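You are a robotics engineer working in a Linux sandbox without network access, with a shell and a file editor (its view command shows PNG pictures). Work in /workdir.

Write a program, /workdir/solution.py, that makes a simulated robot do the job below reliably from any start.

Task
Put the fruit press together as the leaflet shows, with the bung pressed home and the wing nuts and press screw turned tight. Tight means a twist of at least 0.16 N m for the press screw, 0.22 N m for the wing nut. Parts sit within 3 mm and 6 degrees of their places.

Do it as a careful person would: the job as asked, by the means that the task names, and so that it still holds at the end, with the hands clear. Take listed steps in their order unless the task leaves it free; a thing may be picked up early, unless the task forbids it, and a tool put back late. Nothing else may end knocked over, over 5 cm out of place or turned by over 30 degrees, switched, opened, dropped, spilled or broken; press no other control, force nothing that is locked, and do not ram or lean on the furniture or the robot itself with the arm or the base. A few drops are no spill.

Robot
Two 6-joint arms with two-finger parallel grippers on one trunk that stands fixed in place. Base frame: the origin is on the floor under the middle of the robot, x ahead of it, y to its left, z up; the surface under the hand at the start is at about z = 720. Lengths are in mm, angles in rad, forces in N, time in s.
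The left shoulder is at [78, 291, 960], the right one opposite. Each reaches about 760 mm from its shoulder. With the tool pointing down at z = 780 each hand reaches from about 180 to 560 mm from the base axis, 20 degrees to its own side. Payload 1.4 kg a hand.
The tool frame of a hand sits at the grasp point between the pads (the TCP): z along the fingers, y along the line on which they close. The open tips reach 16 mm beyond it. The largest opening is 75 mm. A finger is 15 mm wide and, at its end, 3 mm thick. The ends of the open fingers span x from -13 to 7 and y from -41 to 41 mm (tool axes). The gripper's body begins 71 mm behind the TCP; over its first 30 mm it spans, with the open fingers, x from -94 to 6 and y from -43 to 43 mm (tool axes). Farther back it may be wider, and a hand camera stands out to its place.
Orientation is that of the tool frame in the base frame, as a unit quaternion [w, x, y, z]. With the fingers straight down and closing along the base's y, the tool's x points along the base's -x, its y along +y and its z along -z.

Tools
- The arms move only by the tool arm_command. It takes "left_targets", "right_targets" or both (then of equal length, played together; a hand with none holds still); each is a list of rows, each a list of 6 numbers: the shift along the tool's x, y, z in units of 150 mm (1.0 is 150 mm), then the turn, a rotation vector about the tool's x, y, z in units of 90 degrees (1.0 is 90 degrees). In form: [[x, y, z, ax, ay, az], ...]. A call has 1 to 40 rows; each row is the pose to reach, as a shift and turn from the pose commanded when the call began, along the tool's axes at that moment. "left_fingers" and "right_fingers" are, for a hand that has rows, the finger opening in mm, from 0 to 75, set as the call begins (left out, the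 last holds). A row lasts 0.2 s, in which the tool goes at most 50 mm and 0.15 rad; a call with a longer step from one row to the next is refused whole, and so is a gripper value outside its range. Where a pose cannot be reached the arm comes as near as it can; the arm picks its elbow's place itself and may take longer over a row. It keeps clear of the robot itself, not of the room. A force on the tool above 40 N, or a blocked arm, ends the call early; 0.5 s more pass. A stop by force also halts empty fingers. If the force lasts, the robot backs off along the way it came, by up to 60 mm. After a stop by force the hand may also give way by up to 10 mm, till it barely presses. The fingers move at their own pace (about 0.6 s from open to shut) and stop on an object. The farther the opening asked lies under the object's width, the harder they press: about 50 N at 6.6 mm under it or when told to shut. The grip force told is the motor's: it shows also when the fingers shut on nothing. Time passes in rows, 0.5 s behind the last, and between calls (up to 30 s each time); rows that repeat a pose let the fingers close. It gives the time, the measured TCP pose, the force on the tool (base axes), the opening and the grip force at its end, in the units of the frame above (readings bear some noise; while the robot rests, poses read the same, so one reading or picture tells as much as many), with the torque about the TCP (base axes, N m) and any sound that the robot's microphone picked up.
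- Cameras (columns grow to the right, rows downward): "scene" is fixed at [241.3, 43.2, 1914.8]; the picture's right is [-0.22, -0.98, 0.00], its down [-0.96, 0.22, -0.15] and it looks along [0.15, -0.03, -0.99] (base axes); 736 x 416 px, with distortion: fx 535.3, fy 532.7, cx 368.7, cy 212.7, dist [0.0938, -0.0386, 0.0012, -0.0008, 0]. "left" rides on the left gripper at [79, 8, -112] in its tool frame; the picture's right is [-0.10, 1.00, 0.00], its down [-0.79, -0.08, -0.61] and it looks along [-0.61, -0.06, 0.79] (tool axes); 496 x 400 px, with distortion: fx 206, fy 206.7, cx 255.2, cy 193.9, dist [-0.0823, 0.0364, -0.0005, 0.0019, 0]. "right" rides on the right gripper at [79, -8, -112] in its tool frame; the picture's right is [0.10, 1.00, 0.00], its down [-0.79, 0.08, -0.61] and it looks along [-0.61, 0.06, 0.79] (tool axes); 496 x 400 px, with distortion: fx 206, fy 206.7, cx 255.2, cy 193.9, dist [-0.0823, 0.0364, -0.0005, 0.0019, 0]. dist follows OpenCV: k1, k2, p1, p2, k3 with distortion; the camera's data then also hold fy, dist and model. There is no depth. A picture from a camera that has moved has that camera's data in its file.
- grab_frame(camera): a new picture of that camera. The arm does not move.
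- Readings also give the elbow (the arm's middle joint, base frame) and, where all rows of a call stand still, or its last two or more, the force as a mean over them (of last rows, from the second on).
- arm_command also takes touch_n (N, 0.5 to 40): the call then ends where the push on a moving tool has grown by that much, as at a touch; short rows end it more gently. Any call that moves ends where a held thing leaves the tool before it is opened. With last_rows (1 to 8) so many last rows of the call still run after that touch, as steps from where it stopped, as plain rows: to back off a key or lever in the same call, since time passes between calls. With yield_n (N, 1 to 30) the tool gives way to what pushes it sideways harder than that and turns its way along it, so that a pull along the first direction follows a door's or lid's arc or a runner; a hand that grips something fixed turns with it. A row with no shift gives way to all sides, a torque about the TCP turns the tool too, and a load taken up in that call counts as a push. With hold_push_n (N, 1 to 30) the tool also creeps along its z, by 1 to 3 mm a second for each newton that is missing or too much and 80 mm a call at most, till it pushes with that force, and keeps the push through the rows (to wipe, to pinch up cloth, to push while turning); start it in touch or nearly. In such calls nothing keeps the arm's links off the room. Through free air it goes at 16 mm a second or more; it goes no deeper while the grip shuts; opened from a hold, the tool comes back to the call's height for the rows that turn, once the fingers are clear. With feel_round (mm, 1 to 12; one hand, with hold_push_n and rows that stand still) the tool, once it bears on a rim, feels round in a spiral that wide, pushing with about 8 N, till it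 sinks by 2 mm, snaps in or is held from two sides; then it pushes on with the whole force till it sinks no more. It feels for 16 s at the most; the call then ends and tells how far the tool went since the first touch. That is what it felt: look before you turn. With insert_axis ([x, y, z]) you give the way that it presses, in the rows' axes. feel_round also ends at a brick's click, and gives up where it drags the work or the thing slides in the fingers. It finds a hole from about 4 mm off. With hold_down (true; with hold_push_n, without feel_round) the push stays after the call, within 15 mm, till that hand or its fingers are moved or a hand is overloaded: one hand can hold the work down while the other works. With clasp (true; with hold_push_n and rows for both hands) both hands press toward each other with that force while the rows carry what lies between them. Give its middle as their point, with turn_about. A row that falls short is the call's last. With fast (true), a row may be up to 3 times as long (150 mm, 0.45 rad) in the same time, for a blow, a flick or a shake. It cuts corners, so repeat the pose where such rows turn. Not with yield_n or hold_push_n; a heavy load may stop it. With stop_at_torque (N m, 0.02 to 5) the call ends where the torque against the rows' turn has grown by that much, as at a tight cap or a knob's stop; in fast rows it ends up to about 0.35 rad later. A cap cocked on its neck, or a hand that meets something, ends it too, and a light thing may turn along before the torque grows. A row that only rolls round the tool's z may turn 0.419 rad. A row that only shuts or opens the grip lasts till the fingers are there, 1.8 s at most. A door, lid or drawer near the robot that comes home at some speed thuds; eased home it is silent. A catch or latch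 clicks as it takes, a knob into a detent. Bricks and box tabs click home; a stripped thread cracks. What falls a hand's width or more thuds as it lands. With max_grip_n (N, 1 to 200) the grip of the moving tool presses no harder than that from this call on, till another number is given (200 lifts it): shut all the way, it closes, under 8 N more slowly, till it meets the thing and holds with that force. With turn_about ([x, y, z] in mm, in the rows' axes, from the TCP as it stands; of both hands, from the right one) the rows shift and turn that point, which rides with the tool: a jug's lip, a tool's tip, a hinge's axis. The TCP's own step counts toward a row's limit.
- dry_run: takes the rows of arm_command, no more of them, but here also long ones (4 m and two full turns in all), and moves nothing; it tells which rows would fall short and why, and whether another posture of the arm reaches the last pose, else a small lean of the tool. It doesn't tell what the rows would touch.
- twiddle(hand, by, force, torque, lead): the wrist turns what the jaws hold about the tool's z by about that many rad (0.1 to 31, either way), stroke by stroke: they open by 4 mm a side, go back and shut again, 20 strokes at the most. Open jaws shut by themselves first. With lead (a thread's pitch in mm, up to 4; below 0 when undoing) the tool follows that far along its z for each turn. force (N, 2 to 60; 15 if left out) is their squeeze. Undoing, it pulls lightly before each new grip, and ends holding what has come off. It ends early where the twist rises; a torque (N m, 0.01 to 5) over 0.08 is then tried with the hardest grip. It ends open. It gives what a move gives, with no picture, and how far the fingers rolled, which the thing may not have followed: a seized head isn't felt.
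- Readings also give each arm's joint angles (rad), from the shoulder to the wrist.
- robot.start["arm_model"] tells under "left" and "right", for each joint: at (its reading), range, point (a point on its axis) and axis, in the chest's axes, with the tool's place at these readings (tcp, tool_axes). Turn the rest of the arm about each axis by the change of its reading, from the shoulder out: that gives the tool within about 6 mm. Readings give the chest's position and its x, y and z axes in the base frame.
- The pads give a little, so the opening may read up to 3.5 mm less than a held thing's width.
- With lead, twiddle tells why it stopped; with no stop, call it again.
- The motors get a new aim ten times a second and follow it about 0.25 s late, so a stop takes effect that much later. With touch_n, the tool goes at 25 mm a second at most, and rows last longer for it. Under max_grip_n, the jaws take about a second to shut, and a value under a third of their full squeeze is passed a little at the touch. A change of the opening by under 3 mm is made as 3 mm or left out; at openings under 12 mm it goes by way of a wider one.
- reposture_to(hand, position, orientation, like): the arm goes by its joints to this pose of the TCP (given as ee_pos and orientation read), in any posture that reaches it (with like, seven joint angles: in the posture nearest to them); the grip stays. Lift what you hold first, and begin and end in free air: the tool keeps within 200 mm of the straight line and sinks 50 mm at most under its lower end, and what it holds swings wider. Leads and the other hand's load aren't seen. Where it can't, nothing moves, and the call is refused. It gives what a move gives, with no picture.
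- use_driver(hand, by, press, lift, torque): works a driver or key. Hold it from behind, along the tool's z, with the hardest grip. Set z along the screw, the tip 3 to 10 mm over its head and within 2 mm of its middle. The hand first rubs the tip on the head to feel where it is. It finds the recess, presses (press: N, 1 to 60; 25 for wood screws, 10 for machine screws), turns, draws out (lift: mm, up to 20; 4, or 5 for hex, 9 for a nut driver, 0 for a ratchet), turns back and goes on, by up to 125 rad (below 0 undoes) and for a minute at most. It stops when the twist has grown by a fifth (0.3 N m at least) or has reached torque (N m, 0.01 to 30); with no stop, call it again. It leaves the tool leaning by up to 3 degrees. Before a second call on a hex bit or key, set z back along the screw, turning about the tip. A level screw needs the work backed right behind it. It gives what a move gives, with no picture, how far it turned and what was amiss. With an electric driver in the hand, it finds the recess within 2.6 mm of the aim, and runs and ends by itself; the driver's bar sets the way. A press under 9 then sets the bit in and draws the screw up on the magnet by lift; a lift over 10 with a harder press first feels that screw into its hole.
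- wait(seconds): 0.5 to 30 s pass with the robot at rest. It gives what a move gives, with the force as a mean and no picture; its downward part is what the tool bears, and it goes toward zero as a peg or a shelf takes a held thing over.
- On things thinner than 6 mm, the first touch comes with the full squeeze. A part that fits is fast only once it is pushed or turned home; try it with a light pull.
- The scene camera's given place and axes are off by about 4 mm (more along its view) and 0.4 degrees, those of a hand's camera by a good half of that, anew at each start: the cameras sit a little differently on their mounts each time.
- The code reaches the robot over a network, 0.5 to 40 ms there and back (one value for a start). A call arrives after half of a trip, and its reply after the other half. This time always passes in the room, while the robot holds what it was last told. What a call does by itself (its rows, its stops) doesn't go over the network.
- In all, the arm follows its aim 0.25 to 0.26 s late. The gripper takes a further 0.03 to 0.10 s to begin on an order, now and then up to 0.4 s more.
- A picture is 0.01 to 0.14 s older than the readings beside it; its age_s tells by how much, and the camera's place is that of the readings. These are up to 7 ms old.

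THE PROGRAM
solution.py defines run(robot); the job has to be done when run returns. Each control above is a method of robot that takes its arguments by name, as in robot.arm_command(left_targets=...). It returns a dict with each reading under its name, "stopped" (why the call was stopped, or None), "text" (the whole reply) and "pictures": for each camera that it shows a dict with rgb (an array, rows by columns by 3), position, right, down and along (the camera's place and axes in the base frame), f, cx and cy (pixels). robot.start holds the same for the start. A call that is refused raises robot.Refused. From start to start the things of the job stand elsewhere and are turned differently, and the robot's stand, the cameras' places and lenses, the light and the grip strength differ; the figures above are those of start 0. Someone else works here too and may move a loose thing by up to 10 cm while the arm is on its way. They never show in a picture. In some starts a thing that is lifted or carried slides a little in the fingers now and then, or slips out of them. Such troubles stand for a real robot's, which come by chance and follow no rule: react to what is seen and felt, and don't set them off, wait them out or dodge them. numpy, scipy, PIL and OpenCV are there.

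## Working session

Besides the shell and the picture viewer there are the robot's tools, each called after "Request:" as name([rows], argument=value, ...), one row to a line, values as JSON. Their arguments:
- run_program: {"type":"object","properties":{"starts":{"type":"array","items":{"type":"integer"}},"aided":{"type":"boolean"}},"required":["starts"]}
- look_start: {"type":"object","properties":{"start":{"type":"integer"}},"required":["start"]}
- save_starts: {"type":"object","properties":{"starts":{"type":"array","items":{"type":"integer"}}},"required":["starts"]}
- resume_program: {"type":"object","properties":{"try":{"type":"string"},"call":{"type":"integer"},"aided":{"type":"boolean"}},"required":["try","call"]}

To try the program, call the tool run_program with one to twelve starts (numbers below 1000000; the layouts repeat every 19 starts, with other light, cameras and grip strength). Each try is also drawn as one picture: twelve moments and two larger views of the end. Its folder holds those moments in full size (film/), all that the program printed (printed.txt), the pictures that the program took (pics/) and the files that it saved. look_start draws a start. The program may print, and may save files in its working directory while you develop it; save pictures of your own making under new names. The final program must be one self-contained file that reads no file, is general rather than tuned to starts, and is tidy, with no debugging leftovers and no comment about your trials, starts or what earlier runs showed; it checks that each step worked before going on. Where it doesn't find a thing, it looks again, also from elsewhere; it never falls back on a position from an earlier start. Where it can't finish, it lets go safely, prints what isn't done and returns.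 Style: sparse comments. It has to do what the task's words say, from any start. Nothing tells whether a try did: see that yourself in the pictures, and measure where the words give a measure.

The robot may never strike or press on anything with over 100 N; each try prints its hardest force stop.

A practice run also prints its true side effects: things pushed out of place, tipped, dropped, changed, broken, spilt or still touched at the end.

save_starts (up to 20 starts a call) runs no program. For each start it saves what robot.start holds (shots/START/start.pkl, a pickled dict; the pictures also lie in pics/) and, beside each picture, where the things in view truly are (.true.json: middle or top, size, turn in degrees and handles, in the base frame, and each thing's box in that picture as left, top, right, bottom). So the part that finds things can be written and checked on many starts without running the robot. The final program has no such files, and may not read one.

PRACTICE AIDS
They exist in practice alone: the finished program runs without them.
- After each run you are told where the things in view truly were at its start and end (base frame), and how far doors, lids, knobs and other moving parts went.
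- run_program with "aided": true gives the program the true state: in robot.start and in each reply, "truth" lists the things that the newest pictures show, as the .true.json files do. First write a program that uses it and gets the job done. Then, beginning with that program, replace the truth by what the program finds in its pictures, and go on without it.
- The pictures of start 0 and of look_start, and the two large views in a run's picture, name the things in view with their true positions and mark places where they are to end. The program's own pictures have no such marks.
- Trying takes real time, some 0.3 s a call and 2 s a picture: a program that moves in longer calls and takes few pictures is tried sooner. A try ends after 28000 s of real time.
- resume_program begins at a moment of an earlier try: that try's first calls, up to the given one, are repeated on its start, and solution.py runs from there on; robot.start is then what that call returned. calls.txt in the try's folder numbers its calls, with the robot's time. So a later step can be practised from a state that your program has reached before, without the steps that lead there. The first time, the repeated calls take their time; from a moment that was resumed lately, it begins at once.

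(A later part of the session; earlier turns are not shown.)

View /workdir/tmp/mont0.png

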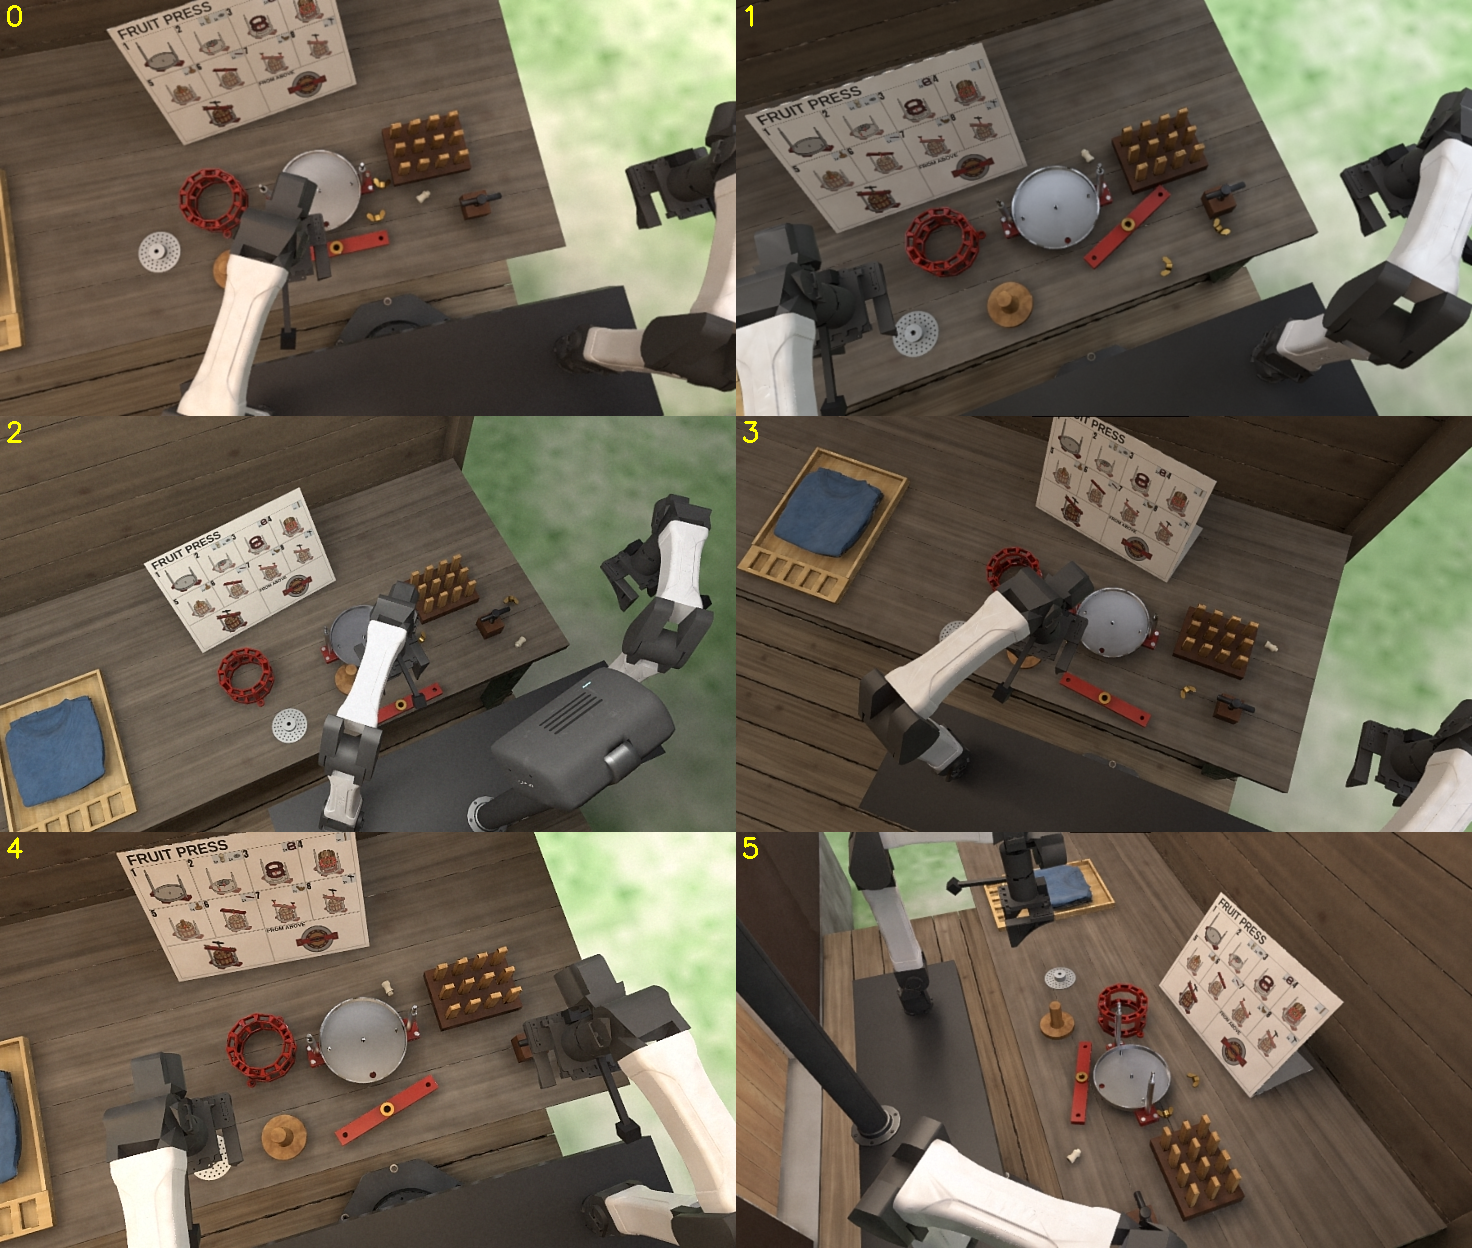

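View /workdir/tmp/mont1.png

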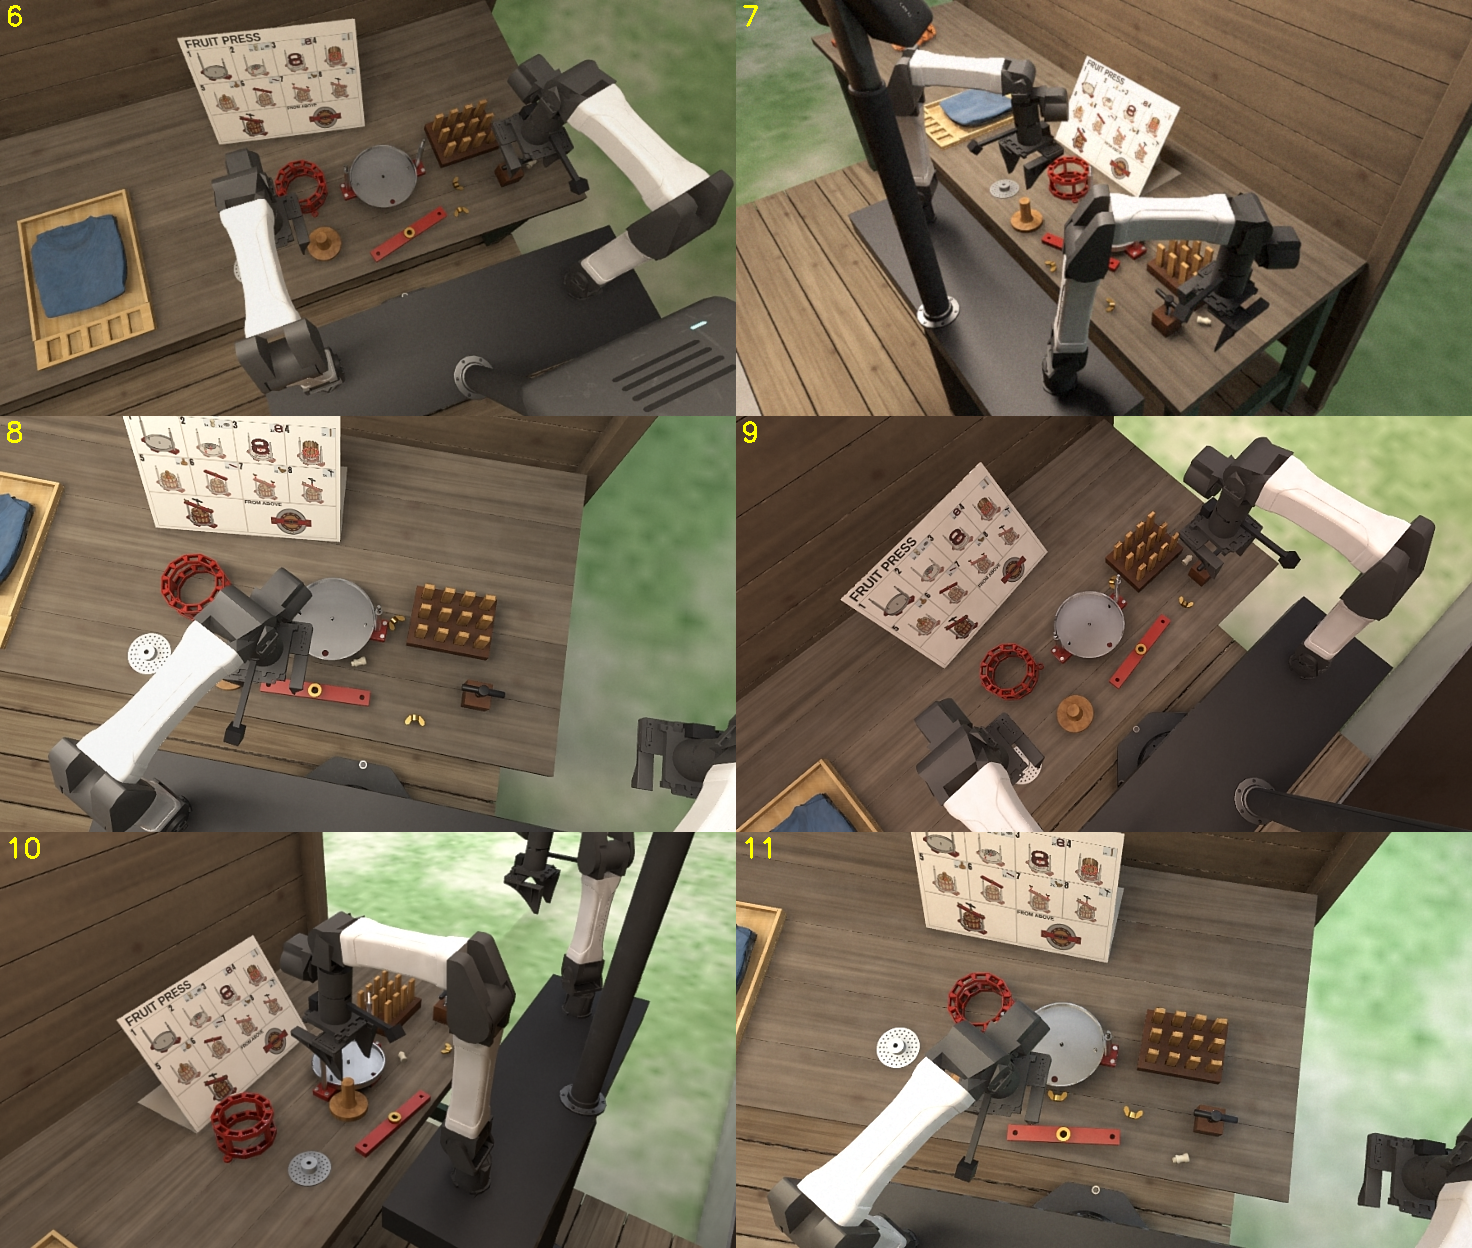

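View /workdir/tmp/mont2.png

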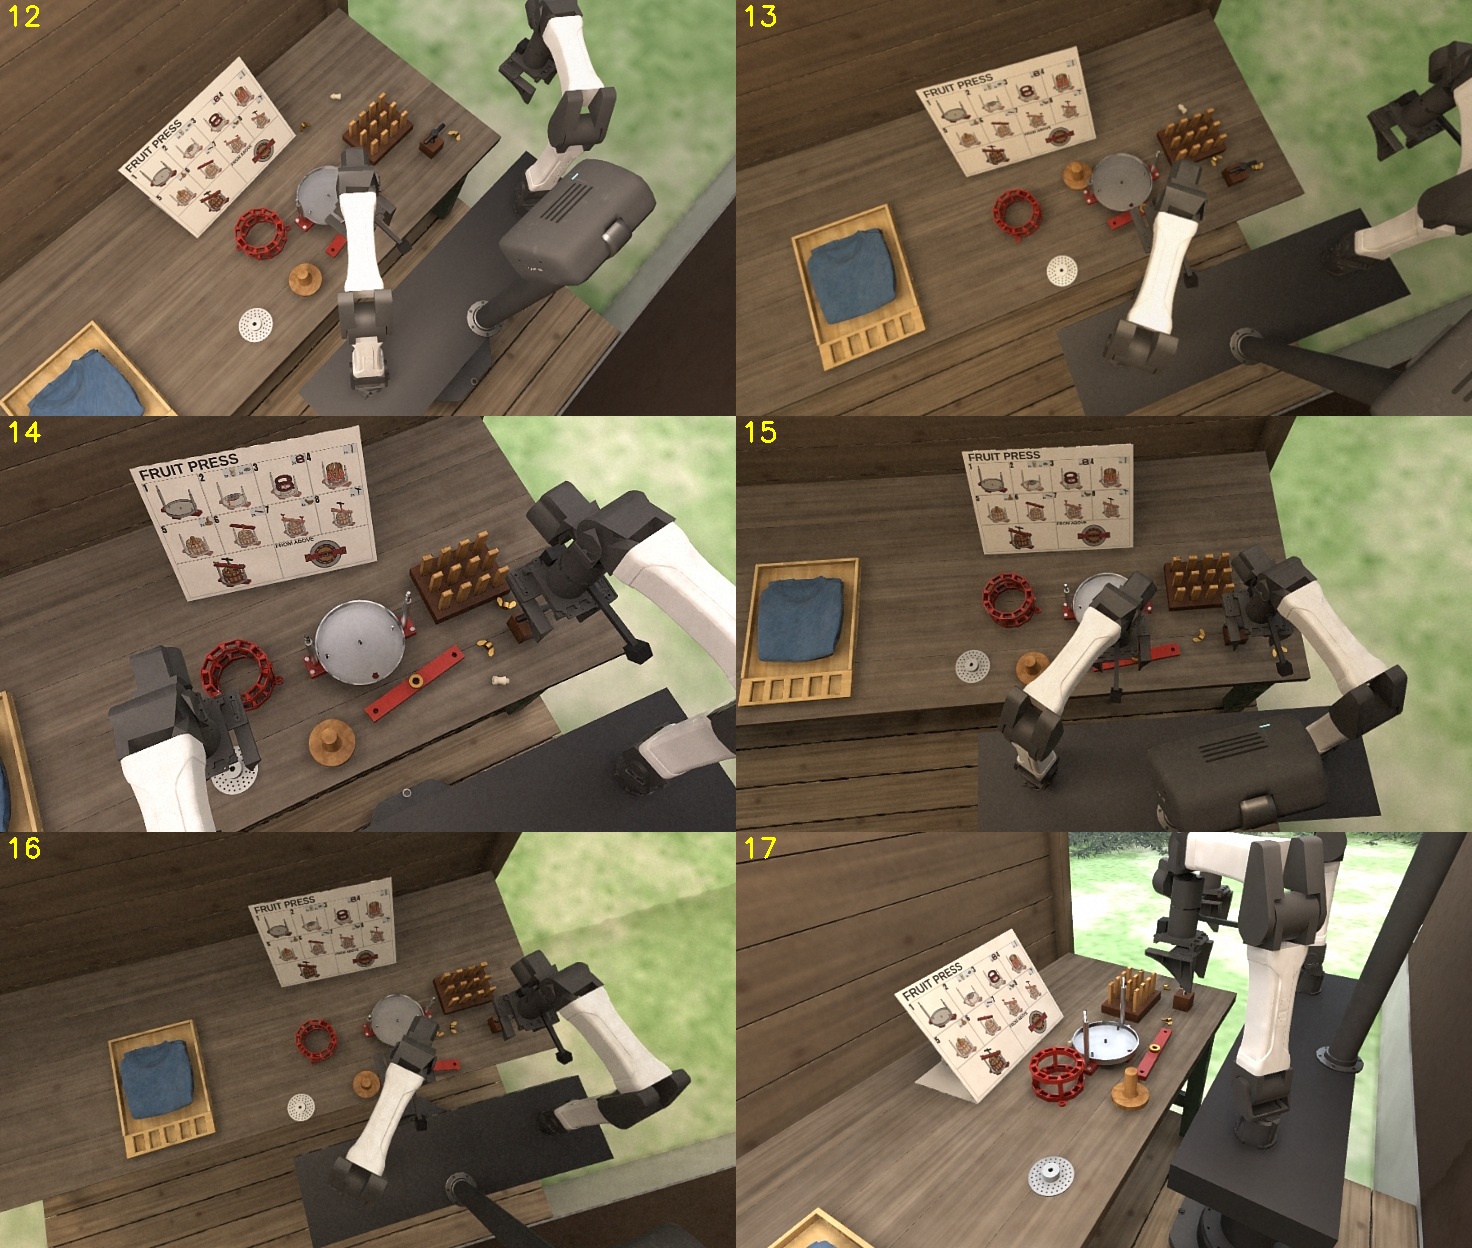

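```bash
cd /workdir; cat > dev/geo.py <<'E'
import numpy as np, cv2, pickle, json
def ray(p,uv):
    K=np.array([[p['f'],0,p['cx']],[0,p['fy'],p['cy']],[0,0,1.]])
    n=cv2.undistortPoints(np.asarray(uv,float).reshape(-1,1,2),K,np.asarray(p['dist'],float)).reshape(-1,2)
    R=np.array([p['right'],p['down'],p['along']]).T
    return np.c_[n,np.ones(len(n))]@R.T
def onz(p,uv,z):
    d=ray(p,uv);o=np.asarray(p['position'])
    return o+d*((z-o[2])/d[:,2])[:,None]
def start(i): return pickle.load(open(f'/workdir/shots/{i}/start.pkl','rb'))
E
cd dev; python3 -c "
from geo import *
p=start(0)['pictures']['scene']
print(onz(p,[(185,145),(357,84),(565,246),(498,0),(0,370)],720).round())
print(onz(p,[(107,28)],930).round())
p=start(4)['pictures']['scene']
print(onz(p,[(180,982-832),(370,946-832)],720).round())
print(onz(p,[(363,1040-832),(373,1076-832),(397,1032-832)],750).round())
"
cat > ../solution.py <<'E'
import numpy as np, pickle
from scipy.spatial.transform import Rotation as Rot
def quatR(q): return Rot.from_quat([q[1],q[2],q[3],q[0]]).as_matrix()
DOWN=np.array([[-1.,0,0],[0,1,0],[0,0,-1]])
def Rz(a): return Rot.from_euler('z',a,degrees=True).as_matrix()
def Ry(a): return Rot.from_euler('y',a,degrees=True).as_matrix()
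class B:
    def __init__(s,robot):
        s.r=robot; s.last=robot.start; s.n=0
    def pose(s,h): return np.array(s.last[h+'_ee_pos'],float),quatR(s.last[h+'_orientation'])
    def go(s,h,p,R,**k):
        p0,R0=s.pose(h)
        d=R0.T@(np.array(p)-p0); w=Rot.from_matrix(R0.T@R).as_rotvec()
        n=int(max(np.linalg.norm(d)/30,np.linalg.norm(w)/0.12,1))+1
        rows=[list(np.r_[d*(i+1)/n/150,w*(i+1)/n/(np.pi/2)]) for i in range(n)]
        rows+=rows[-1:]
        s.last=s.r.arm_command(**{h+'_targets':rows},**k)
        p1,R1=s.pose(h)
        print(h,np.round(p),'err',(p1-p).round(1),np.degrees(Rot.from_matrix(R1@R.T).as_rotvec()).round(1),s.last['stopped'],s.last[h+'_contact_force'])
    def pic(s,c,name):
        r=s.r.grab_frame(camera=c)
        pickle.dump(r,open(f'{name}.pkl','wb'))
        return r
def run(robot):
    b=B(robot)
    b.go('left',[330,250,1050],DOWN)
    print(b.last['text']); print(b.last.keys(), b.last.get('pictures',{}).keys())
    r=b.pic('left','a0'); print(r['text'], r.keys())
    print(robot.dry_run(left_targets=[[0,0,0.5,0,0,0],[-3,0,0.5,0,0,0]]))
    i=0
    for y in (300,200,100):
        for x,z,t in ((600,1030,-50),(640,960,-50)):
            b.go('left',[x,y,z],Ry(t)@DOWN)
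            b.pic('left',f'leaf{i}'); i+=1
    b.go('left',[500,200,1050],DOWN)
E
```

```text
[[ 666.  377.  720.]
 [ 726.  -37.  720.]
 [ 254. -405.  720.]
 [ 854. -407.  720.]
 [ 265.  824.  720.]]
[[850. 420. 930.]]
[[736. 356. 720.]
 [705. -63. 720.]]
[[497.  11. 750.]
 [418.  12. 750.]
 [494. -62. 750.]]
```

Request:
run_program(starts=[0])

```text
start 0: the program ran to its end; ended at 12 s after 16 calls; force stops 0; side effects: none; picture: runs/003_start0/film.png
truly, at the start (base frame, mm): strainer disc middle [441.0, 482.0, 730.0], turned 161.0 degrees; basket cage middle [520.0, 337.0, 756.0], turned -175.0 degrees; stave middle [496.0, -82.0, 773.0], turned 0.0 degrees; stave middle [496.0, -124.0, 773.0], turned 0.0 degrees; stave middle [496.0, -166.0, 773.0], turned 0.0 degrees; stave middle [496.0, -208.0, 773.0], turned 0.0 degrees; stave middle [540.0, -82.0, 773.0], turned 0.0 degrees; stave middle [540.0, -124.0, 773.0], turned 0.0 degrees; stave middle [540.0, -166.0, 773.0], turned 0.0 degrees; stave middle [540.0, -208.0, 773.0], turned 0.0 degrees; stave middle [584.0, -82.0, 773.0], turned 0.0 degrees; stave middle [584.0, -124.0, 773.0], turned 0.0 degrees; stave middle [584.0, -166.0, 773.0], turned 0.0 degrees; stave middle [584.0, -208.0, 773.0], turned 0.0 degrees; press ram middle [365.0, 327.0, 764.0], turned 0.0 degrees; cross beam middle [363.0, 99.0, 733.0], turned -90.0 degrees
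truly, at the end (base frame, mm): strainer disc middle [441.0, 482.0, 730.0], turned 161.0 degrees; basket cage middle [520.0, 337.0, 756.0], turned -175.0 degrees; stave middle [496.0, -82.0, 773.0], turned 0.0 degrees; stave middle [496.0, -124.0, 773.0], turned 0.0 degrees; stave middle [496.0, -166.0, 773.0], turned 0.0 degrees; stave middle [496.0, -208.0, 773.0], turned 0.0 degrees; stave middle [540.0, -82.0, 773.0], turned 0.0 degrees; stave middle [540.0, -124.0, 773.0], turned 0.0 degrees; stave middle [540.0, -166.0, 773.0], turned 0.0 degrees; stave middle [540.0, -208.0, 773.0], turned 0.0 degrees; stave middle [584.0, -82.0, 773.0], turned 0.0 degrees; stave middle [584.0, -124.0, 773.0], turned 0.0 degrees; stave middle [584.0, -166.0, 773.0], turned 0.0 degrees; stave middle [584.0, -208.0, 773.0], turned 0.0 degrees; press ram middle [365.0, 327.0, 764.0], turned 0.0 degrees; cross beam middle [363.0, 99.0, 733.0], turned -90.0 degrees
.6] None [-0.9, 0.9, -1.7]
time: 0.9
left_ee_pos: [308.2, 195.2, 1027.7]
left_orientation: [0.003, -0.005, 1.0, 0.004]
left_contact_force: [-0.9, 0.9, -1.7]
left_ft_torque: [0.02, -0.03, 0.0]
left_finger_gap: 75.0
left_gripper_force: 0.0
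left_joint angles: [0.349, 0.159, 0.0, 1.463, 1.517, 1.581, 0.36]
left_elbow: [117.9, 278.9, 1220.8]
left hand out of reach, approached as far as the arm can: row 2 (row 2: joint 4 at its end (1 is at the shoulder); short by 10.0 mm and 0.0 rad)
right_ee_pos: [268.3, -456.1, 1019.7]
right_orientation: [-0.002, 0.003, 1.0, -0.005]
right_contact_force: [0.6, 0.8, 0.8]
right_ft_torque: [-0.01, 0.01, 0.01]
right_finger_gap: 75.0
right_gripper_force: 0.0
right_joint angles: [-0.548, 0.103, 0.0, 1.56, 1.477, 1.581, -0.541]
right_elbow: [100.0, -324.0, 1222.9]
left joints allow a turn about the tool's z of: [2.443, -1.745]
chest position: [0.1, 0.0, 960.1]
chest axes: [[1.0, 0.0, 0.0], [0.0, 1.0, 0.0], [0.0, 0.0, 1.0]]
dict_keys(['stopped', 'text', 'time', 'left_ee_pos', 'left_orientation', 'left_contact_force', 'left_ft_torque', 'left_finger_gap', 'left_gripper_force', 'left_joint angles', 'left_elbow', 'left hand out of reach, approached as far as the arm can', 'right_ee_pos', 'right_orientation', 'right_contact_force', 'right_ft_torque', 'right_finger_gap', 'right_gripper_force', 'right_joint angles', 'right_elbow', "left joints allow a turn about the tool's z of", 'chest position', 'chest axes', 'pictures']) dict_keys([])
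taken dict_keys(['stopped', 'text', 'taken', 'pictures'])
{'stopped': None, 'text': 'left hand would fall short: row 2 (row 2: joint 4 at its end (1 is at the shoulder); short by 298.0 mm and 0.0 rad; no clear posture reaches the last pose from here)', 'left hand would fall short': 'row 2 (row 2: joint 4 at its end (1 is at the shoulder); short by 298.0 mm and 0.0 rad; no clear posture reaches the last pose from here)', 'pictures': {}}
left [ 600  300 1030] err [-6.  -3.7  0.8] [-0.3  1.7 -0.1] None [-3.7, -0.1, -0.5]
left [640 300 960] err [ 0.6 -2.2  3.4] [-0.2  0.1 -0.2] None [-4.6, -0.7, -1.1]
left [ 600  200 1030] err [ 10.5   2.  -19.8] [ 0.2 -0.2 -1.4] None [-0.3, 0.0, -2.2]
left [640 200 960] err [-12.1   1.7  17.1] [ 0.  -0.1 -0.1] None [-4.3, 1.2, -0.6]
left [ 600  100 1030] err [10.  -1.2 12.4] [-1.1 -3.1 -0. ] None [-3.7, 3.1, -2.1]
left [640 100 960] err [-8.4  2.8 -4.3] [1.3 1.8 1.3] None [-3.9, 0.8, -1.0]
left [ 500  200 1050] err [108.3 -67.8 -47.3] [  0.  -38.2   0.7] None [-3.5, 0.8, -1.0]
```

```bash
cd /workdir; ls runs/003_start0 runs/003_start0/*/ | head -60; cat runs/003_start0/calls.txt | cut -c1-200; ls
```

```text
runs/003_start0:
a0.pkl
calls.txt
film
film.png
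leaf0.pkl
leaf1.pkl
leaf2.pkl
leaf3.pkl
leaf4.pkl
leaf5.pkl
pics
printed.txt
solution.py

runs/003_start0/film/:
00_0s.png
01_0s.png
02_5s.png
03_5s.png
04_5s.png
05_5s.png
06_11s.png
07_11s.png
08_11s.png
09_11s.png
10_12s.png
11_12s.png

runs/003_start0/pics/:
000_left.json
000_left.png
000_right.json
000_right.png
000_scene.json
000_scene.png
002_left.json
002_left.png
005_left.json
005_left.png
008_left.json
008_left.png
010_left.json
010_left.png
012_left.json
012_left.png
014_left.json
014_left.png
017_left.json
017_left.png
1 0.9 s arm_command
2 0.9 s grab_frame
3 1.0 s dry_run
4 3.9 s arm_command
5 3.9 s grab_frame
6 5.2 s arm_command
7 5.2 s grab_frame
8 6.9 s arm_command
9 6.9 s grab_frame
10 8.0 s arm_command
11 8.0 s grab_frame
12 9.5 s arm_command
13 9.5 s grab_frame
14 10.9 s arm_command
15 10.9 s grab_frame
16 12.0 s arm_command
dev
pics
runs
shots
solution.py
start0
tmp
```

```bash
cd /workdir; python3 - <<'E'
import pickle,cv2,numpy as np
ims=[pickle.load(open(f'runs/003_start0/leaf{i}.pkl','rb'))['pictures']['left']['rgb'][::-1,::-1,::-1] for i in range(6)]
cv2.imwrite('tmp/a.png',np.vstack([np.hstack(ims[0::2]),np.hstack(ims[1::2])]))
E
```

```text
(no output)
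```

View /workdir/tmp/a.png

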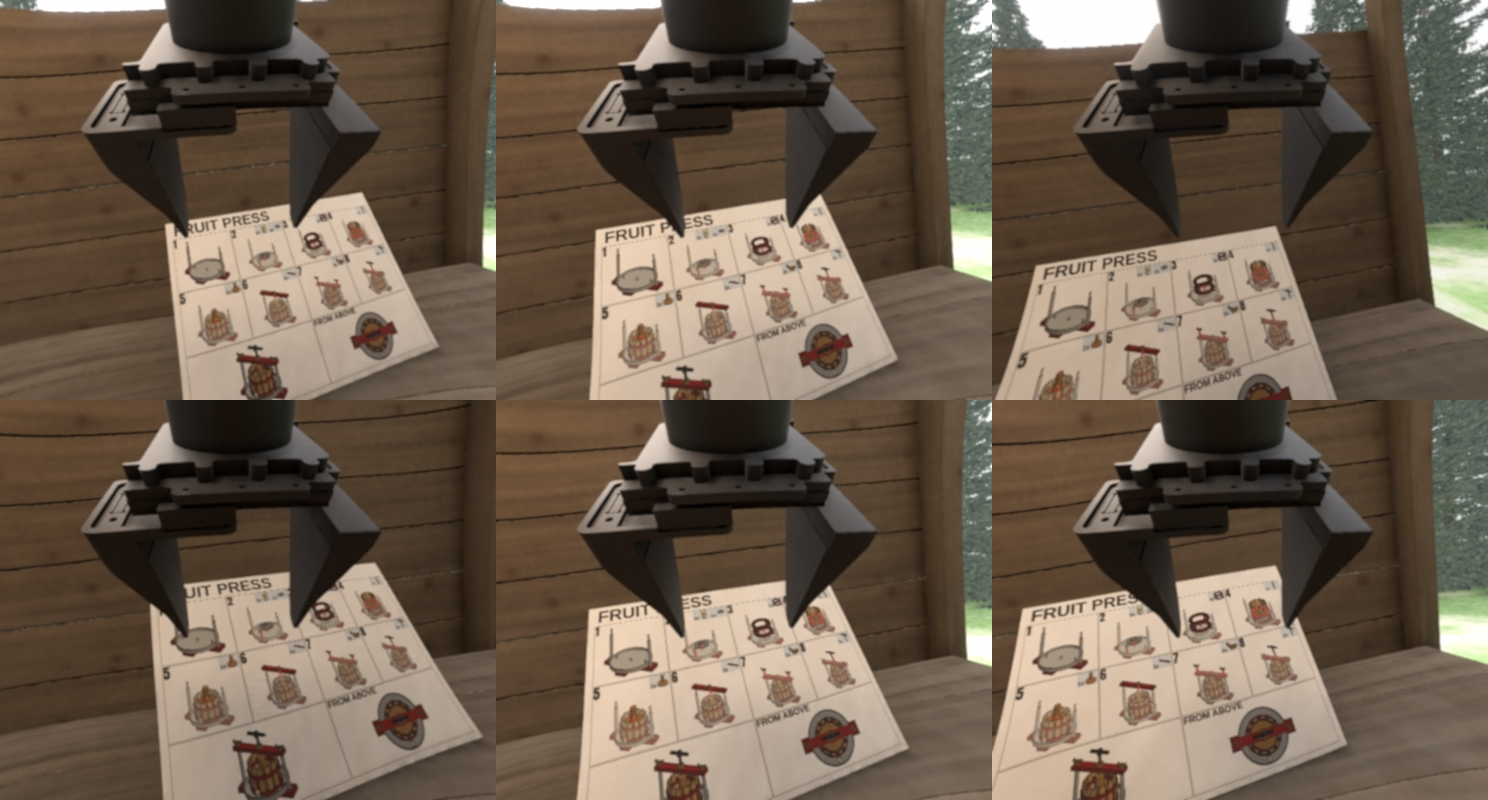

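```bash
cd /workdir; cat > dev/kin.py <<'E'
import numpy as np
from scipy.spatial.transform import Rotation as Rot
def rv(w):
    w=np.asarray(w,float); a=np.linalg.norm(w)
    if a<1e-12: return np.eye(3)
    k=w/a; K=np.array([[0,-k[2],k[1]],[k[2],0,-k[0]],[-k[1],k[0],0]])
    return np.eye(3)+np.sin(a)*K+(1-np.cos(a))*K@K
def logR(R): return Rot.from_matrix(R).as_rotvec()
def quatR(q): return Rot.from_quat([q[1],q[2],q[3],q[0]]).as_matrix()
def Rx(a): return rv([np.radians(a),0,0])
def Ry(a): return rv([0,np.radians(a),0])
def Rz(a): return rv([0,0,np.radians(a)])
DOWN=np.diag([-1.,1,-1])
def T(R=np.eye(3),p=(0,0,0)):
    M=np.eye(4); M[:3,:3]=R; M[:3,3]=p; return M
def inv(M): return T(M[:3,:3].T,-M[:3,:3].T@M[:3,3])
J=[0,1,3,4,5,6]
class Kin:
    def __init__(s,start,h):
        m=start['arm_model'][h]; c=np.array([0,0,960.])
        s.at=np.array(m['at'])[J]; s.rng=np.array(m['range'])[J]
        s.pt=np.array(m['point'])[J]+c; s.ax=np.array(m['axis'])[J]; s.ax/=np.linalg.norm(s.ax,axis=1)[:,None]
        s.T0=T(Rot.from_matrix(np.array(m['tool_axes']).T).as_matrix(),np.array(m['tcp'])+c)
    def fk(s,q,jac=False):
        M=np.eye(4); P=[];A=[]
        for a,p,d in zip(s.ax,s.pt,q-s.at):
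            A.append(M[:3,:3]@a); P.append(M[:3,:3]@p+M[:3,3])
            R=rv(a*d); M=M@T(R,p-R@p)
        M=M@s.T0
        if jac:
            A=np.array(A); return M,np.vstack([np.cross(A,M[:3,3]-np.array(P)).T,A.T])
        return M
    def ik(s,G,q=None):
        q=s.at.copy() if q is None else q.copy()
        W=np.array([1,1,1,200,200,200.])
        for _ in range(60):
            M,Jm=s.fk(q,True)
            e=np.r_[G[:3,3]-M[:3,3],logR(G[:3,:3]@M[:3,:3].T)]*W
            if np.linalg.norm(e)<0.02: break
            Jw=Jm*W[:,None]
            d=np.linalg.solve(Jw.T@Jw+25*np.eye(6),Jw.T@e)
            q+=d*min(1,0.4/np.abs(d).max())
        margin=np.minimum(q-s.rng[:,0],s.rng[:,1]-q)
        return q,np.linalg.norm(e),margin
E
cd dev; python3 - <<'E'
from geo import *
from kin import *
np.set_printoptions(precision=2,suppress=True,linewidth=150)
s=start(0)
for h in ('left','right'):
    k=Kin(s,h)
    print(h, k.fk(k.at)[:3,3])
    M,Jm=k.fk(np.array([0,0,np.pi/2,np.pi/2,np.pi/2,0]),True); print(M,Jm)
k=Kin(s,'left')
print(k.fk(np.array([0.349, 0.159,1.463, 1.517, 1.581, 0.36])))
# reach table: max z with tool down
for yaw in (0,45,90,-45,-90):
  print('yaw',yaw)
  for x in (300,400,500,560,620,680):
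    row=[]
    for y in (450,300,150,0,-100,-200):
        ok=[z for z in range(720,1100,20) if (lambda r:r[1]<0.5 and r[2].min()>0.02)(k.ik(T(Rz(yaw)@DOWN,[x,y,z])))]
        row.append(f'{ok[0]}-{ok[-1]}' if ok else '-')
    print(x,['%9s'%r for r in row])
# leaflet corners
L=pickle.load(open('../runs/003_start0/leaf3.pkl','rb'))['pictures']['left']
def tri(a):
    A=np.zeros((3,3));b=np.zeros(3)
    for p,uv in a:
        d=ray(p,[uv])[0];d/=np.linalg.norm(d);Q=np.eye(3)-np.outer(d,d);A+=Q;b+=Q@p['position']
    return np.linalg.solve(A,b)
f=lambda u,v:(495-(u-496),399-(v-400))
print(tri([(L,f(589,609)),(s['pictures']['scene'],(107,28))]),tri([(L,f(908,748)),(s['pictures']['scene'],(357,84))]))
E
```

```text
left [ 294.7  161.1 1023.1]
[[  -1.     -0.      0.    281.03]
 [  -0.      1.      0.    300.  ]
 [  -0.      0.     -1.   1043.71]
 [   0.      0.      0.      1.  ]] [[  -0.     83.71 -180.34 -240.28   -0.02    0.03]
 [-221.03    0.     -0.01   -0.01  166.31  -44.01]
 [  -0.   -201.09 -201.07   43.96    0.02   -0.  ]
 [   0.     -0.     -0.     -0.      1.     -0.  ]
 [   0.      1.      1.      1.      0.     -0.  ]
 [  -1.      0.     -0.      0.      0.      1.  ]]
right [ 268.3 -456.2 1019.7]
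[[  -1.     -0.     -0.    280.99]
 [  -0.      1.     -0.   -300.07]
 [   0.     -0.     -1.   1043.69]
 [   0.      0.      0.      1.  ]] [[   0.07   83.69 -180.28 -240.28   -0.     -0.08]
 [ 220.99   -0.      0.      0.   -166.31   43.96]
 [  -0.   -200.98 -200.99   44.      0.08   -0.  ]
 [   0.      0.      0.      0.     -1.     -0.  ]
 [   0.      1.      1.      1.      0.     -0.  ]
 [   1.      0.     -0.     -0.      0.     -1.  ]]
[[  -1.     -0.01    0.01  308.1 ]
 [  -0.01    1.      0.01  195.02]
 [  -0.01    0.01   -1.   1027.5 ]
 [   0.      0.      0.      1.  ]]
yaw 0
300 [' 720-1020', ' 720-1020', ' 720-1020', '  720-980', '  720-900', '        -']
400 ['  720-980', ' 720-1000', '  720-980', '  720-900', '        -', '        -']
500 ['  720-860', '  720-900', '  720-860', '        -', '        -', '        -']
560 ['        -', '        -', '        -', '        -', '        -', '        -']
620 ['        -', '        -', '        -', '        -', '        -', '        -']
680 ['        -', '        -', '        -', '        -', '        -', '        -']
yaw 45
300 [' 720-1020', ' 720-1020', ' 720-1020', ' 720-1000', '  720-940', '        -']
400 ['  720-980', ' 720-1000', ' 720-1000', '  720-940', '  720-820', '        -']
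500 ['  720-880', '  720-920', '  720-900', '        -', '        -', '        -']
560 ['        -', '  720-780', '        -', '        -', '        -', '        -']
620 ['        -', '        -', '        -', '        -', '        -', '        -']
680 ['        -', '        -', '        -', '        -', '        -', '        -']
yaw 90
300 [' 720-1020', ' 720-1020', ' 720-1020', '        -', '        -', '        -']
400 ['  720-980', ' 720-1000', ' 720-1000', '        -', '        -', '        -']
500 ['  720-920', '  720-960', '  720-940', '        -', '        -', '        -']
560 ['  720-740', '  720-880', '  720-860', '        -', '        -', '        -']
620 ['        -', '        -', '        -', '        -', '        -', '        -']
680 ['        -', '        -', '        -', '        -', '        -', '        -']
yaw -45
300 [' 720-1020', ' 720-1020', ' 720-1020', '  720-960', '  720-860', '        -']
400 [' 720-1000', ' 720-1000', '  720-980', '  720-880', '        -', '        -']
500 ['  720-900', '  720-920', '  720-880', '        -', '        -', '        -']
560 ['        -', '  720-780', '        -', '        -', '        -', '        -']
620 ['        -', '        -', '        -', '        -', '        -', '        -']
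680 ['        -', '        -', '        -', '        -', '        -', '        -']
yaw -90
300 [' 720-1020', ' 720-1020', ' 720-1020', '  720-980', '  720-880', '        -']
400 [' 720-1000', ' 720-1000', '  720-980', '  720-900', '        -', '        -']
500 ['  720-940', '  720-960', '  720-920', '        -', '        -', '        -']
560 ['  720-860', '  720-880', '  720-740', '        -', '        -', '        -']
620 ['        -', '        -', '        -', '        -', '        -', '        -']
680 ['        -', '        -', '        -', '        -', '        -', '        -']
[810.34 404.32 986.75] [718.56 -26.7  767.69]
```

```bash
cd /workdir; cat > dev/base0.py <<'E'
import pickle
class B:
    def __init__(s,robot):
        s.r=robot; s.last=robot.start; s.n=0; s.log=[]
        s.k={h:Kin(robot.start,h) for h in ('left','right')}
        s.cmd={h:s.pose(h) for h in s.k}
    def pose(s,h): return T(quatR(s.last[h+'_orientation']),s.last[h+'_ee_pos'])
    def go(s,h,p,R,step=30,hold=1,quiet=False,**k):
        G=T(R,p); D=inv(s.cmd[h])@G; d=D[:3,3]; w=logR(D[:3,:3])
        q,e,m=s.k[h].ik(G)
        if e>1 or m.min()<0.02: print('UNREACH',h,p,e,m.round(2)); return False
        n=int(max(np.linalg.norm(d)/step,np.linalg.norm(w)/0.12))+1
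        rows=[list(np.r_[d*(i+1)/n/150,w*(i+1)/n/(np.pi/2)]) for i in range(n)]
        rows+=rows[-1:]*hold
        s.last=s.r.arm_command(**{h+'_targets':rows},**k)
        M=s.pose(h); s.cmd[h]=G
        short=[v for a,v in s.last.items() if 'reach' in a]
        if short or s.last['stopped']: s.cmd[h]=M
        qa=np.array(s.last[h+'_joint angles'])[J]
        if not quiet: print(h,np.round(p,1),'err',(M[:3,3]-p).round(1),np.degrees(logR(M[:3,:3]@R.T)).round(1),'dq',np.degrees(qa-q).round(1),s.last['stopped'],short,s.last[h+'_contact_force'])
        s.log.append((h,G,{a:v for a,v in s.last.items() if a!='pictures'}))
        return True
    def pic(s,c,name=None):
        r=s.r.grab_frame(camera=c)['pictures'][c]
        r['read']={a:v for a,v in s.last.items() if a!='pictures'}; r['cam']=c
        pickle.dump(r,open(f'{name or "p%03d"%s.n}.pkl','wb')); s.n+=1
        return r
def tool(yaw,tilt): return Rz(yaw)@Ry(-tilt)@DOWN
E
cat > dev/e1.py <<'E'
def run(robot):
    b=B(robot)
    b.go('left',[400,250,1000],tool(0,15))
    b.go('left',[600,200,1000],tool(0,50))
    c=np.array([700,170.]); u=np.array([-0.144,0.99]); n=np.array([0.99,0.144])
    for z in (880,800):
      for s in (160,55,-55,-150):
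        d=(z-720)*0.55-75
        b.go('left',np.r_[c+u*s+n*d,z+30],tool(8,50 if z>850 else 45))
        b.pic('left')
      b.go('left',[660,250,950],tool(8,50))
      break
    b.go('left',[600,250,1000],tool(0,50))
    b.go('left',[400,300,980],tool(0,15))
    for p,y,t in (([470,337,880],0,20),([545,337,850],0,20),([585,337,830],0,20),([460,337,820],0,45),([460,337,900],0,20),([450,482,850],0,10),([490,482,790],0,10),([420,482,770],0,45),([420,482,900],0,10),([400,327,880],0,0),([420,327,850],0,0),([400,250,900],0,0),([400,99,850],-20,10),([420,99,790],-20,10),([400,99,900],-20,10),([400,110,960],0,20)):
        if b.go('left',p,tool(y,t)): b.pic('left')
E
cat dev/kin.py dev/base0.py dev/e1.py > solution.py
```

```text
(no output)
```

Request:
run_program(starts=[0])

```text
start 0: the program ran to its end; ended at 38 s after 43 calls; force stops 0; side effects: none; picture: runs/004_start0/film.png
truly, at the start (base frame, mm): strainer disc middle [441.0, 482.0, 730.0], turned 161.0 degrees; basket cage middle [520.0, 337.0, 756.0], turned -175.0 degrees; stave middle [496.0, -82.0, 773.0], turned 0.0 degrees; stave middle [496.0, -124.0, 773.0], turned 0.0 degrees; stave middle [496.0, -166.0, 773.0], turned 0.0 degrees; stave middle [496.0, -208.0, 773.0], turned 0.0 degrees; stave middle [540.0, -82.0, 773.0], turned 0.0 degrees; stave middle [540.0, -124.0, 773.0], turned 0.0 degrees; stave middle [540.0, -166.0, 773.0], turned 0.0 degrees; stave middle [540.0, -208.0, 773.0], turned 0.0 degrees; stave middle [584.0, -82.0, 773.0], turned 0.0 degrees; stave middle [584.0, -124.0, 773.0], turned 0.0 degrees; stave middle [584.0, -166.0, 773.0], turned 0.0 degrees; stave middle [584.0, -208.0, 773.0], turned 0.0 degrees; press ram middle [365.0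, 327.0, 764.0], turned 0.0 degrees; cross beam middle [363.0, 99.0, 733.0], turned -90.0 degrees
truly, at the end (base frame, mm): strainer disc middle [441.0, 482.0, 730.0], turned 161.0 degrees; basket cage middle [507.0, 326.0, 756.0], turned -179.0 degrees; stave middle [496.0, -82.0, 773.0], turned 0.0 degrees; stave middle [496.0, -124.0, 773.0], turned 0.0 degrees; stave middle [496.0, -166.0, 773.0], turned 0.0 degrees; stave middle [496.0, -208.0, 773.0], turned 0.0 degrees; stave middle [540.0, -82.0, 773.0], turned 0.0 degrees; stave middle [540.0, -124.0, 773.0], turned 0.0 degrees; stave middle [540.0, -166.0, 773.0], turned 0.0 degrees; stave middle [540.0, -208.0, 773.0], turned 0.0 degrees; stave middle [584.0, -82.0, 773.0], turned 0.0 degrees; stave middle [584.0, -124.0, 773.0], turned 0.0 degrees; stave middle [584.0, -166.0, 773.0], turned 0.0 degrees; stave middle [584.0, -208.0, 773.0], turned 0.0 degrees; press ram middle [365.0, 327.0, 764.0], turned 0.0 degrees; cross beam middle [363.0, 99.0, 733.0], turned -90.0 degrees
.8] [-0.6 -1.3 -1. ] dq [-0.2 -0.9 -0.1 -0.5 -1.1 -0.4] None [] [-6.5, 0.5, -1.4]
UNREACH left [720.79  117.422 910.   ] 25.521781912862867 [2.68 0.65 0.01 0.66 1.18 1.74]
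UNREACH left [734.47   23.372 910.   ] 69.4780350013384 [ 2.55  0.58 -0.1   0.62  1.09  1.65]
left [660 250 950] err [ 0.4 -0.5 -7.9] [-0.2  0.9  0.5] dq [ 0.   1.2 -0.9  0.8  0.3  0.8] None [] [4.0, -0.4, 0.5]
left [ 600  250 1000] err [ 3.1 -1.  -6. ] [-0.2  0.7  0.9] dq [ 0.2  1.4 -1.1  0.5  0.7  0.9] None [] [2.6, -1.1, -0.4]
left [400 300 980] err [ 6.2 -0.3 -3.7] [ 0.5 -0.5  0.4] dq [ 0.3  0.9 -0.2 -1.2  0.6  0.6] None [] [2.2, 0.1, 0.7]
left [470 337 880] err [-1.4 -0.6  6.7] [ 0.3 -0.4  0.5] dq [ 0.3 -1.2  0.2  0.5  0.5  0.6] None [] [0.5, -1.3, 0.7]
left [545 337 850] err [-1.3  2.5  3.9] [ 0.3 -1.   0.3] dq [-0.2 -1.4  1.7 -1.2  0.2 -0.1] None [] [-4.0, -1.1, -0.4]
left [585 337 830] err [1.8 5.1 6.4] [ 0.3 -1.1  0.2] dq [-0.4 -1.1  0.7 -0.7  0.1 -0.3] None [] [-4.7, -0.5, -1.0]
left [460 337 820] err [ 2.8  2.3 -3.1] [0.8 0.4 1.4] dq [ 0.4  1.2 -1.   0.2  1.8  0.7] None [] [2.1, 0.3, -0.4]
left [460 337 900] err [2.6 1.  4.1] [-0.5 -2.   0.6] dq [-0.4 -1.3  1.2 -1.9 -0.5  0.5] None [] [-3.4, 0.3, -0.7]
left [450 482 850] err [-3.1 -0.1  3.3] [ 0.6 -0.4  0.9] dq [-0.1 -1.6  1.9 -1.1  0.5  0.7] None [] [-3.0, -1.0, 0.2]
left [490 482 790] err [-9.5  2.2  5.7] [-0.   0.7  0.1] dq [-0.6 -1.7  1.7  0.6  0.2 -0.5] None [] [-2.6, -1.1, 0.4]
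left [420 482 770] err [ -6.5  -3.3 -11.9] [-1.3  2.9  0.7] dq [ 0.2  1.6 -0.8  2.2  1.   0.4] None [] [2.5, 1.4, -0.6]
left [420 482 900] err [0.3 1.8 2.8] [-0.  -2.   0.2] dq [-0.6 -1.5  1.7 -2.  -1.  -0.2] None [] [-3.8, -1.0, -1.1]
left [400 327 880] err [ 3.1  0.  -3.9] [-0.7 -0.5 -0.5] dq [-0.3  0.6 -0.1 -0.9 -0.7 -0.8] None [] [1.7, -0.4, 0.0]
left [420 327 850] err [-8.8  0.2  1.6] [-0.8  0.7 -0.3] dq [-0.4 -1.2  1.7  0.3 -0.7 -0.8] None [] [-2.6, -0.5, 0.8]
left [400 250 900] err [ -6.4   0.2 -13.6] [-0.6  1.7 -0.5] dq [-0.2  0.9  2.  -1.4 -0.7 -0.6] None [] [-0.5, 0.4, -1.5]
left [400  99 850] err [-6.   1.6  3.9] [-0.4  1.  -0. ] dq [-0.1 -0.9  0.6  1.  -0.8 -0. ] None [] [-2.2, 1.2, 1.0]
left [420  99 790] err [-9.7 -0.8  4.4] [-0.1  1.2  0.1] dq [ 0.4 -1.2  1.   1.2 -0.5  0.7] None [] [-2.1, 0.6, 1.7]
left [400  99 900] err [ -1.8   4.  -13.6] [ 0.   1.5 -0. ] dq [-0.6  1.1  1.5 -1.3 -0.8 -0.7] None [] [0.0, 1.0, -1.6]
left [400 110 960] err [ 5.4 -1.2 -6.3] [-0.5  0.4 -0.6] dq [-0.6  1.3 -0.3 -1.  -0.9 -0.8] None [] [1.7, -1.8, 0.0]
```

```bash
cd /workdir; cat > dev/show.py <<'E'
import sys,pickle,cv2,numpy as np,glob
# show.py run cols scale crop(y0,y1,x0,x1 in rotated picture or -) idx...
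run=glob.glob(f'/workdir/runs/{int(sys.argv[1]):03d}_*')[0]; cols=int(sys.argv[2]); sc=float(sys.argv[3]); crop=sys.argv[4]
ims=[]
for a in sys.argv[5:]:
    a,_,c=a.partition(':'); c=c or crop
    p=pickle.load(open(f'{run}/p{int(a):03d}.pkl','rb')); im=p['rgb'][:,:,::-1]
    if p['cam']!='scene': im=im[::-1,::-1]
    if c!='-':
        y0,y1,x0,x1=map(int,c.split(',')); im=im[y0:y1,x0:x1]
    im=cv2.resize(np.ascontiguousarray(im),None,fx=sc,fy=sc,interpolation=cv2.INTER_CUBIC)
    cv2.putText(im,a,(3,18),0,0.6,(0,255,255),1); ims.append(im)
h=max(i.shape[0] for i in ims); w=max(i.shape[1] for i in ims)
ims=[np.pad(i,((0,h-i.shape[0]),(0,w-i.shape[1]),(0,0))) for i in ims]
while len(ims)%cols: ims.append(ims[0]*0)
cv2.imwrite('/workdir/tmp/a.png',np.vstack([np.hstack(ims[i:i+cols]) for i in range(0,len(ims),cols)]))
E
head -5 runs/004_start0/printed.txt; ls runs/004_start0/*.pkl | wc -l; python3 dev/show.py 4 1 3 170,400,0,496 0 1
```

```text
left [ 400  250 1000] err [-3.1 -2.6  8.8] [-0.7 -0.4  0.3] dq [ 0.1 -0.9 -1.   1.3 -0.5  0.6] None [] [0.3, 0.4, 0.8]
left [ 600  200 1000] err [-8.8  4.6 -4.2] [-0.6  1.8  0.2] dq [-0.6 -0.9  1.1  1.5 -1.   0.5] None [] [-2.4, 1.5, -1.3]
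left [689.8 330.3 910. ] err [-5.7  0.5  3.5] [-0.2  0.4  0.9] dq [ 0.1 -1.3  1.3  0.6  0.5  0.8] None [] [-5.4, -0.9, -0.8]
left [705.  226.3 910. ] err [ 2.6 -1.3 11.8] [-0.6 -1.3 -1. ] dq [-0.2 -0.9 -0.1 -0.5 -1.1 -0.4] None [] [-6.5, 0.5, -1.4]
UNREACH left [720.79  117.422 910.   ] 25.521781912862867 [2.68 0.65 0.01 0.66 1.18 1.74]
20
```

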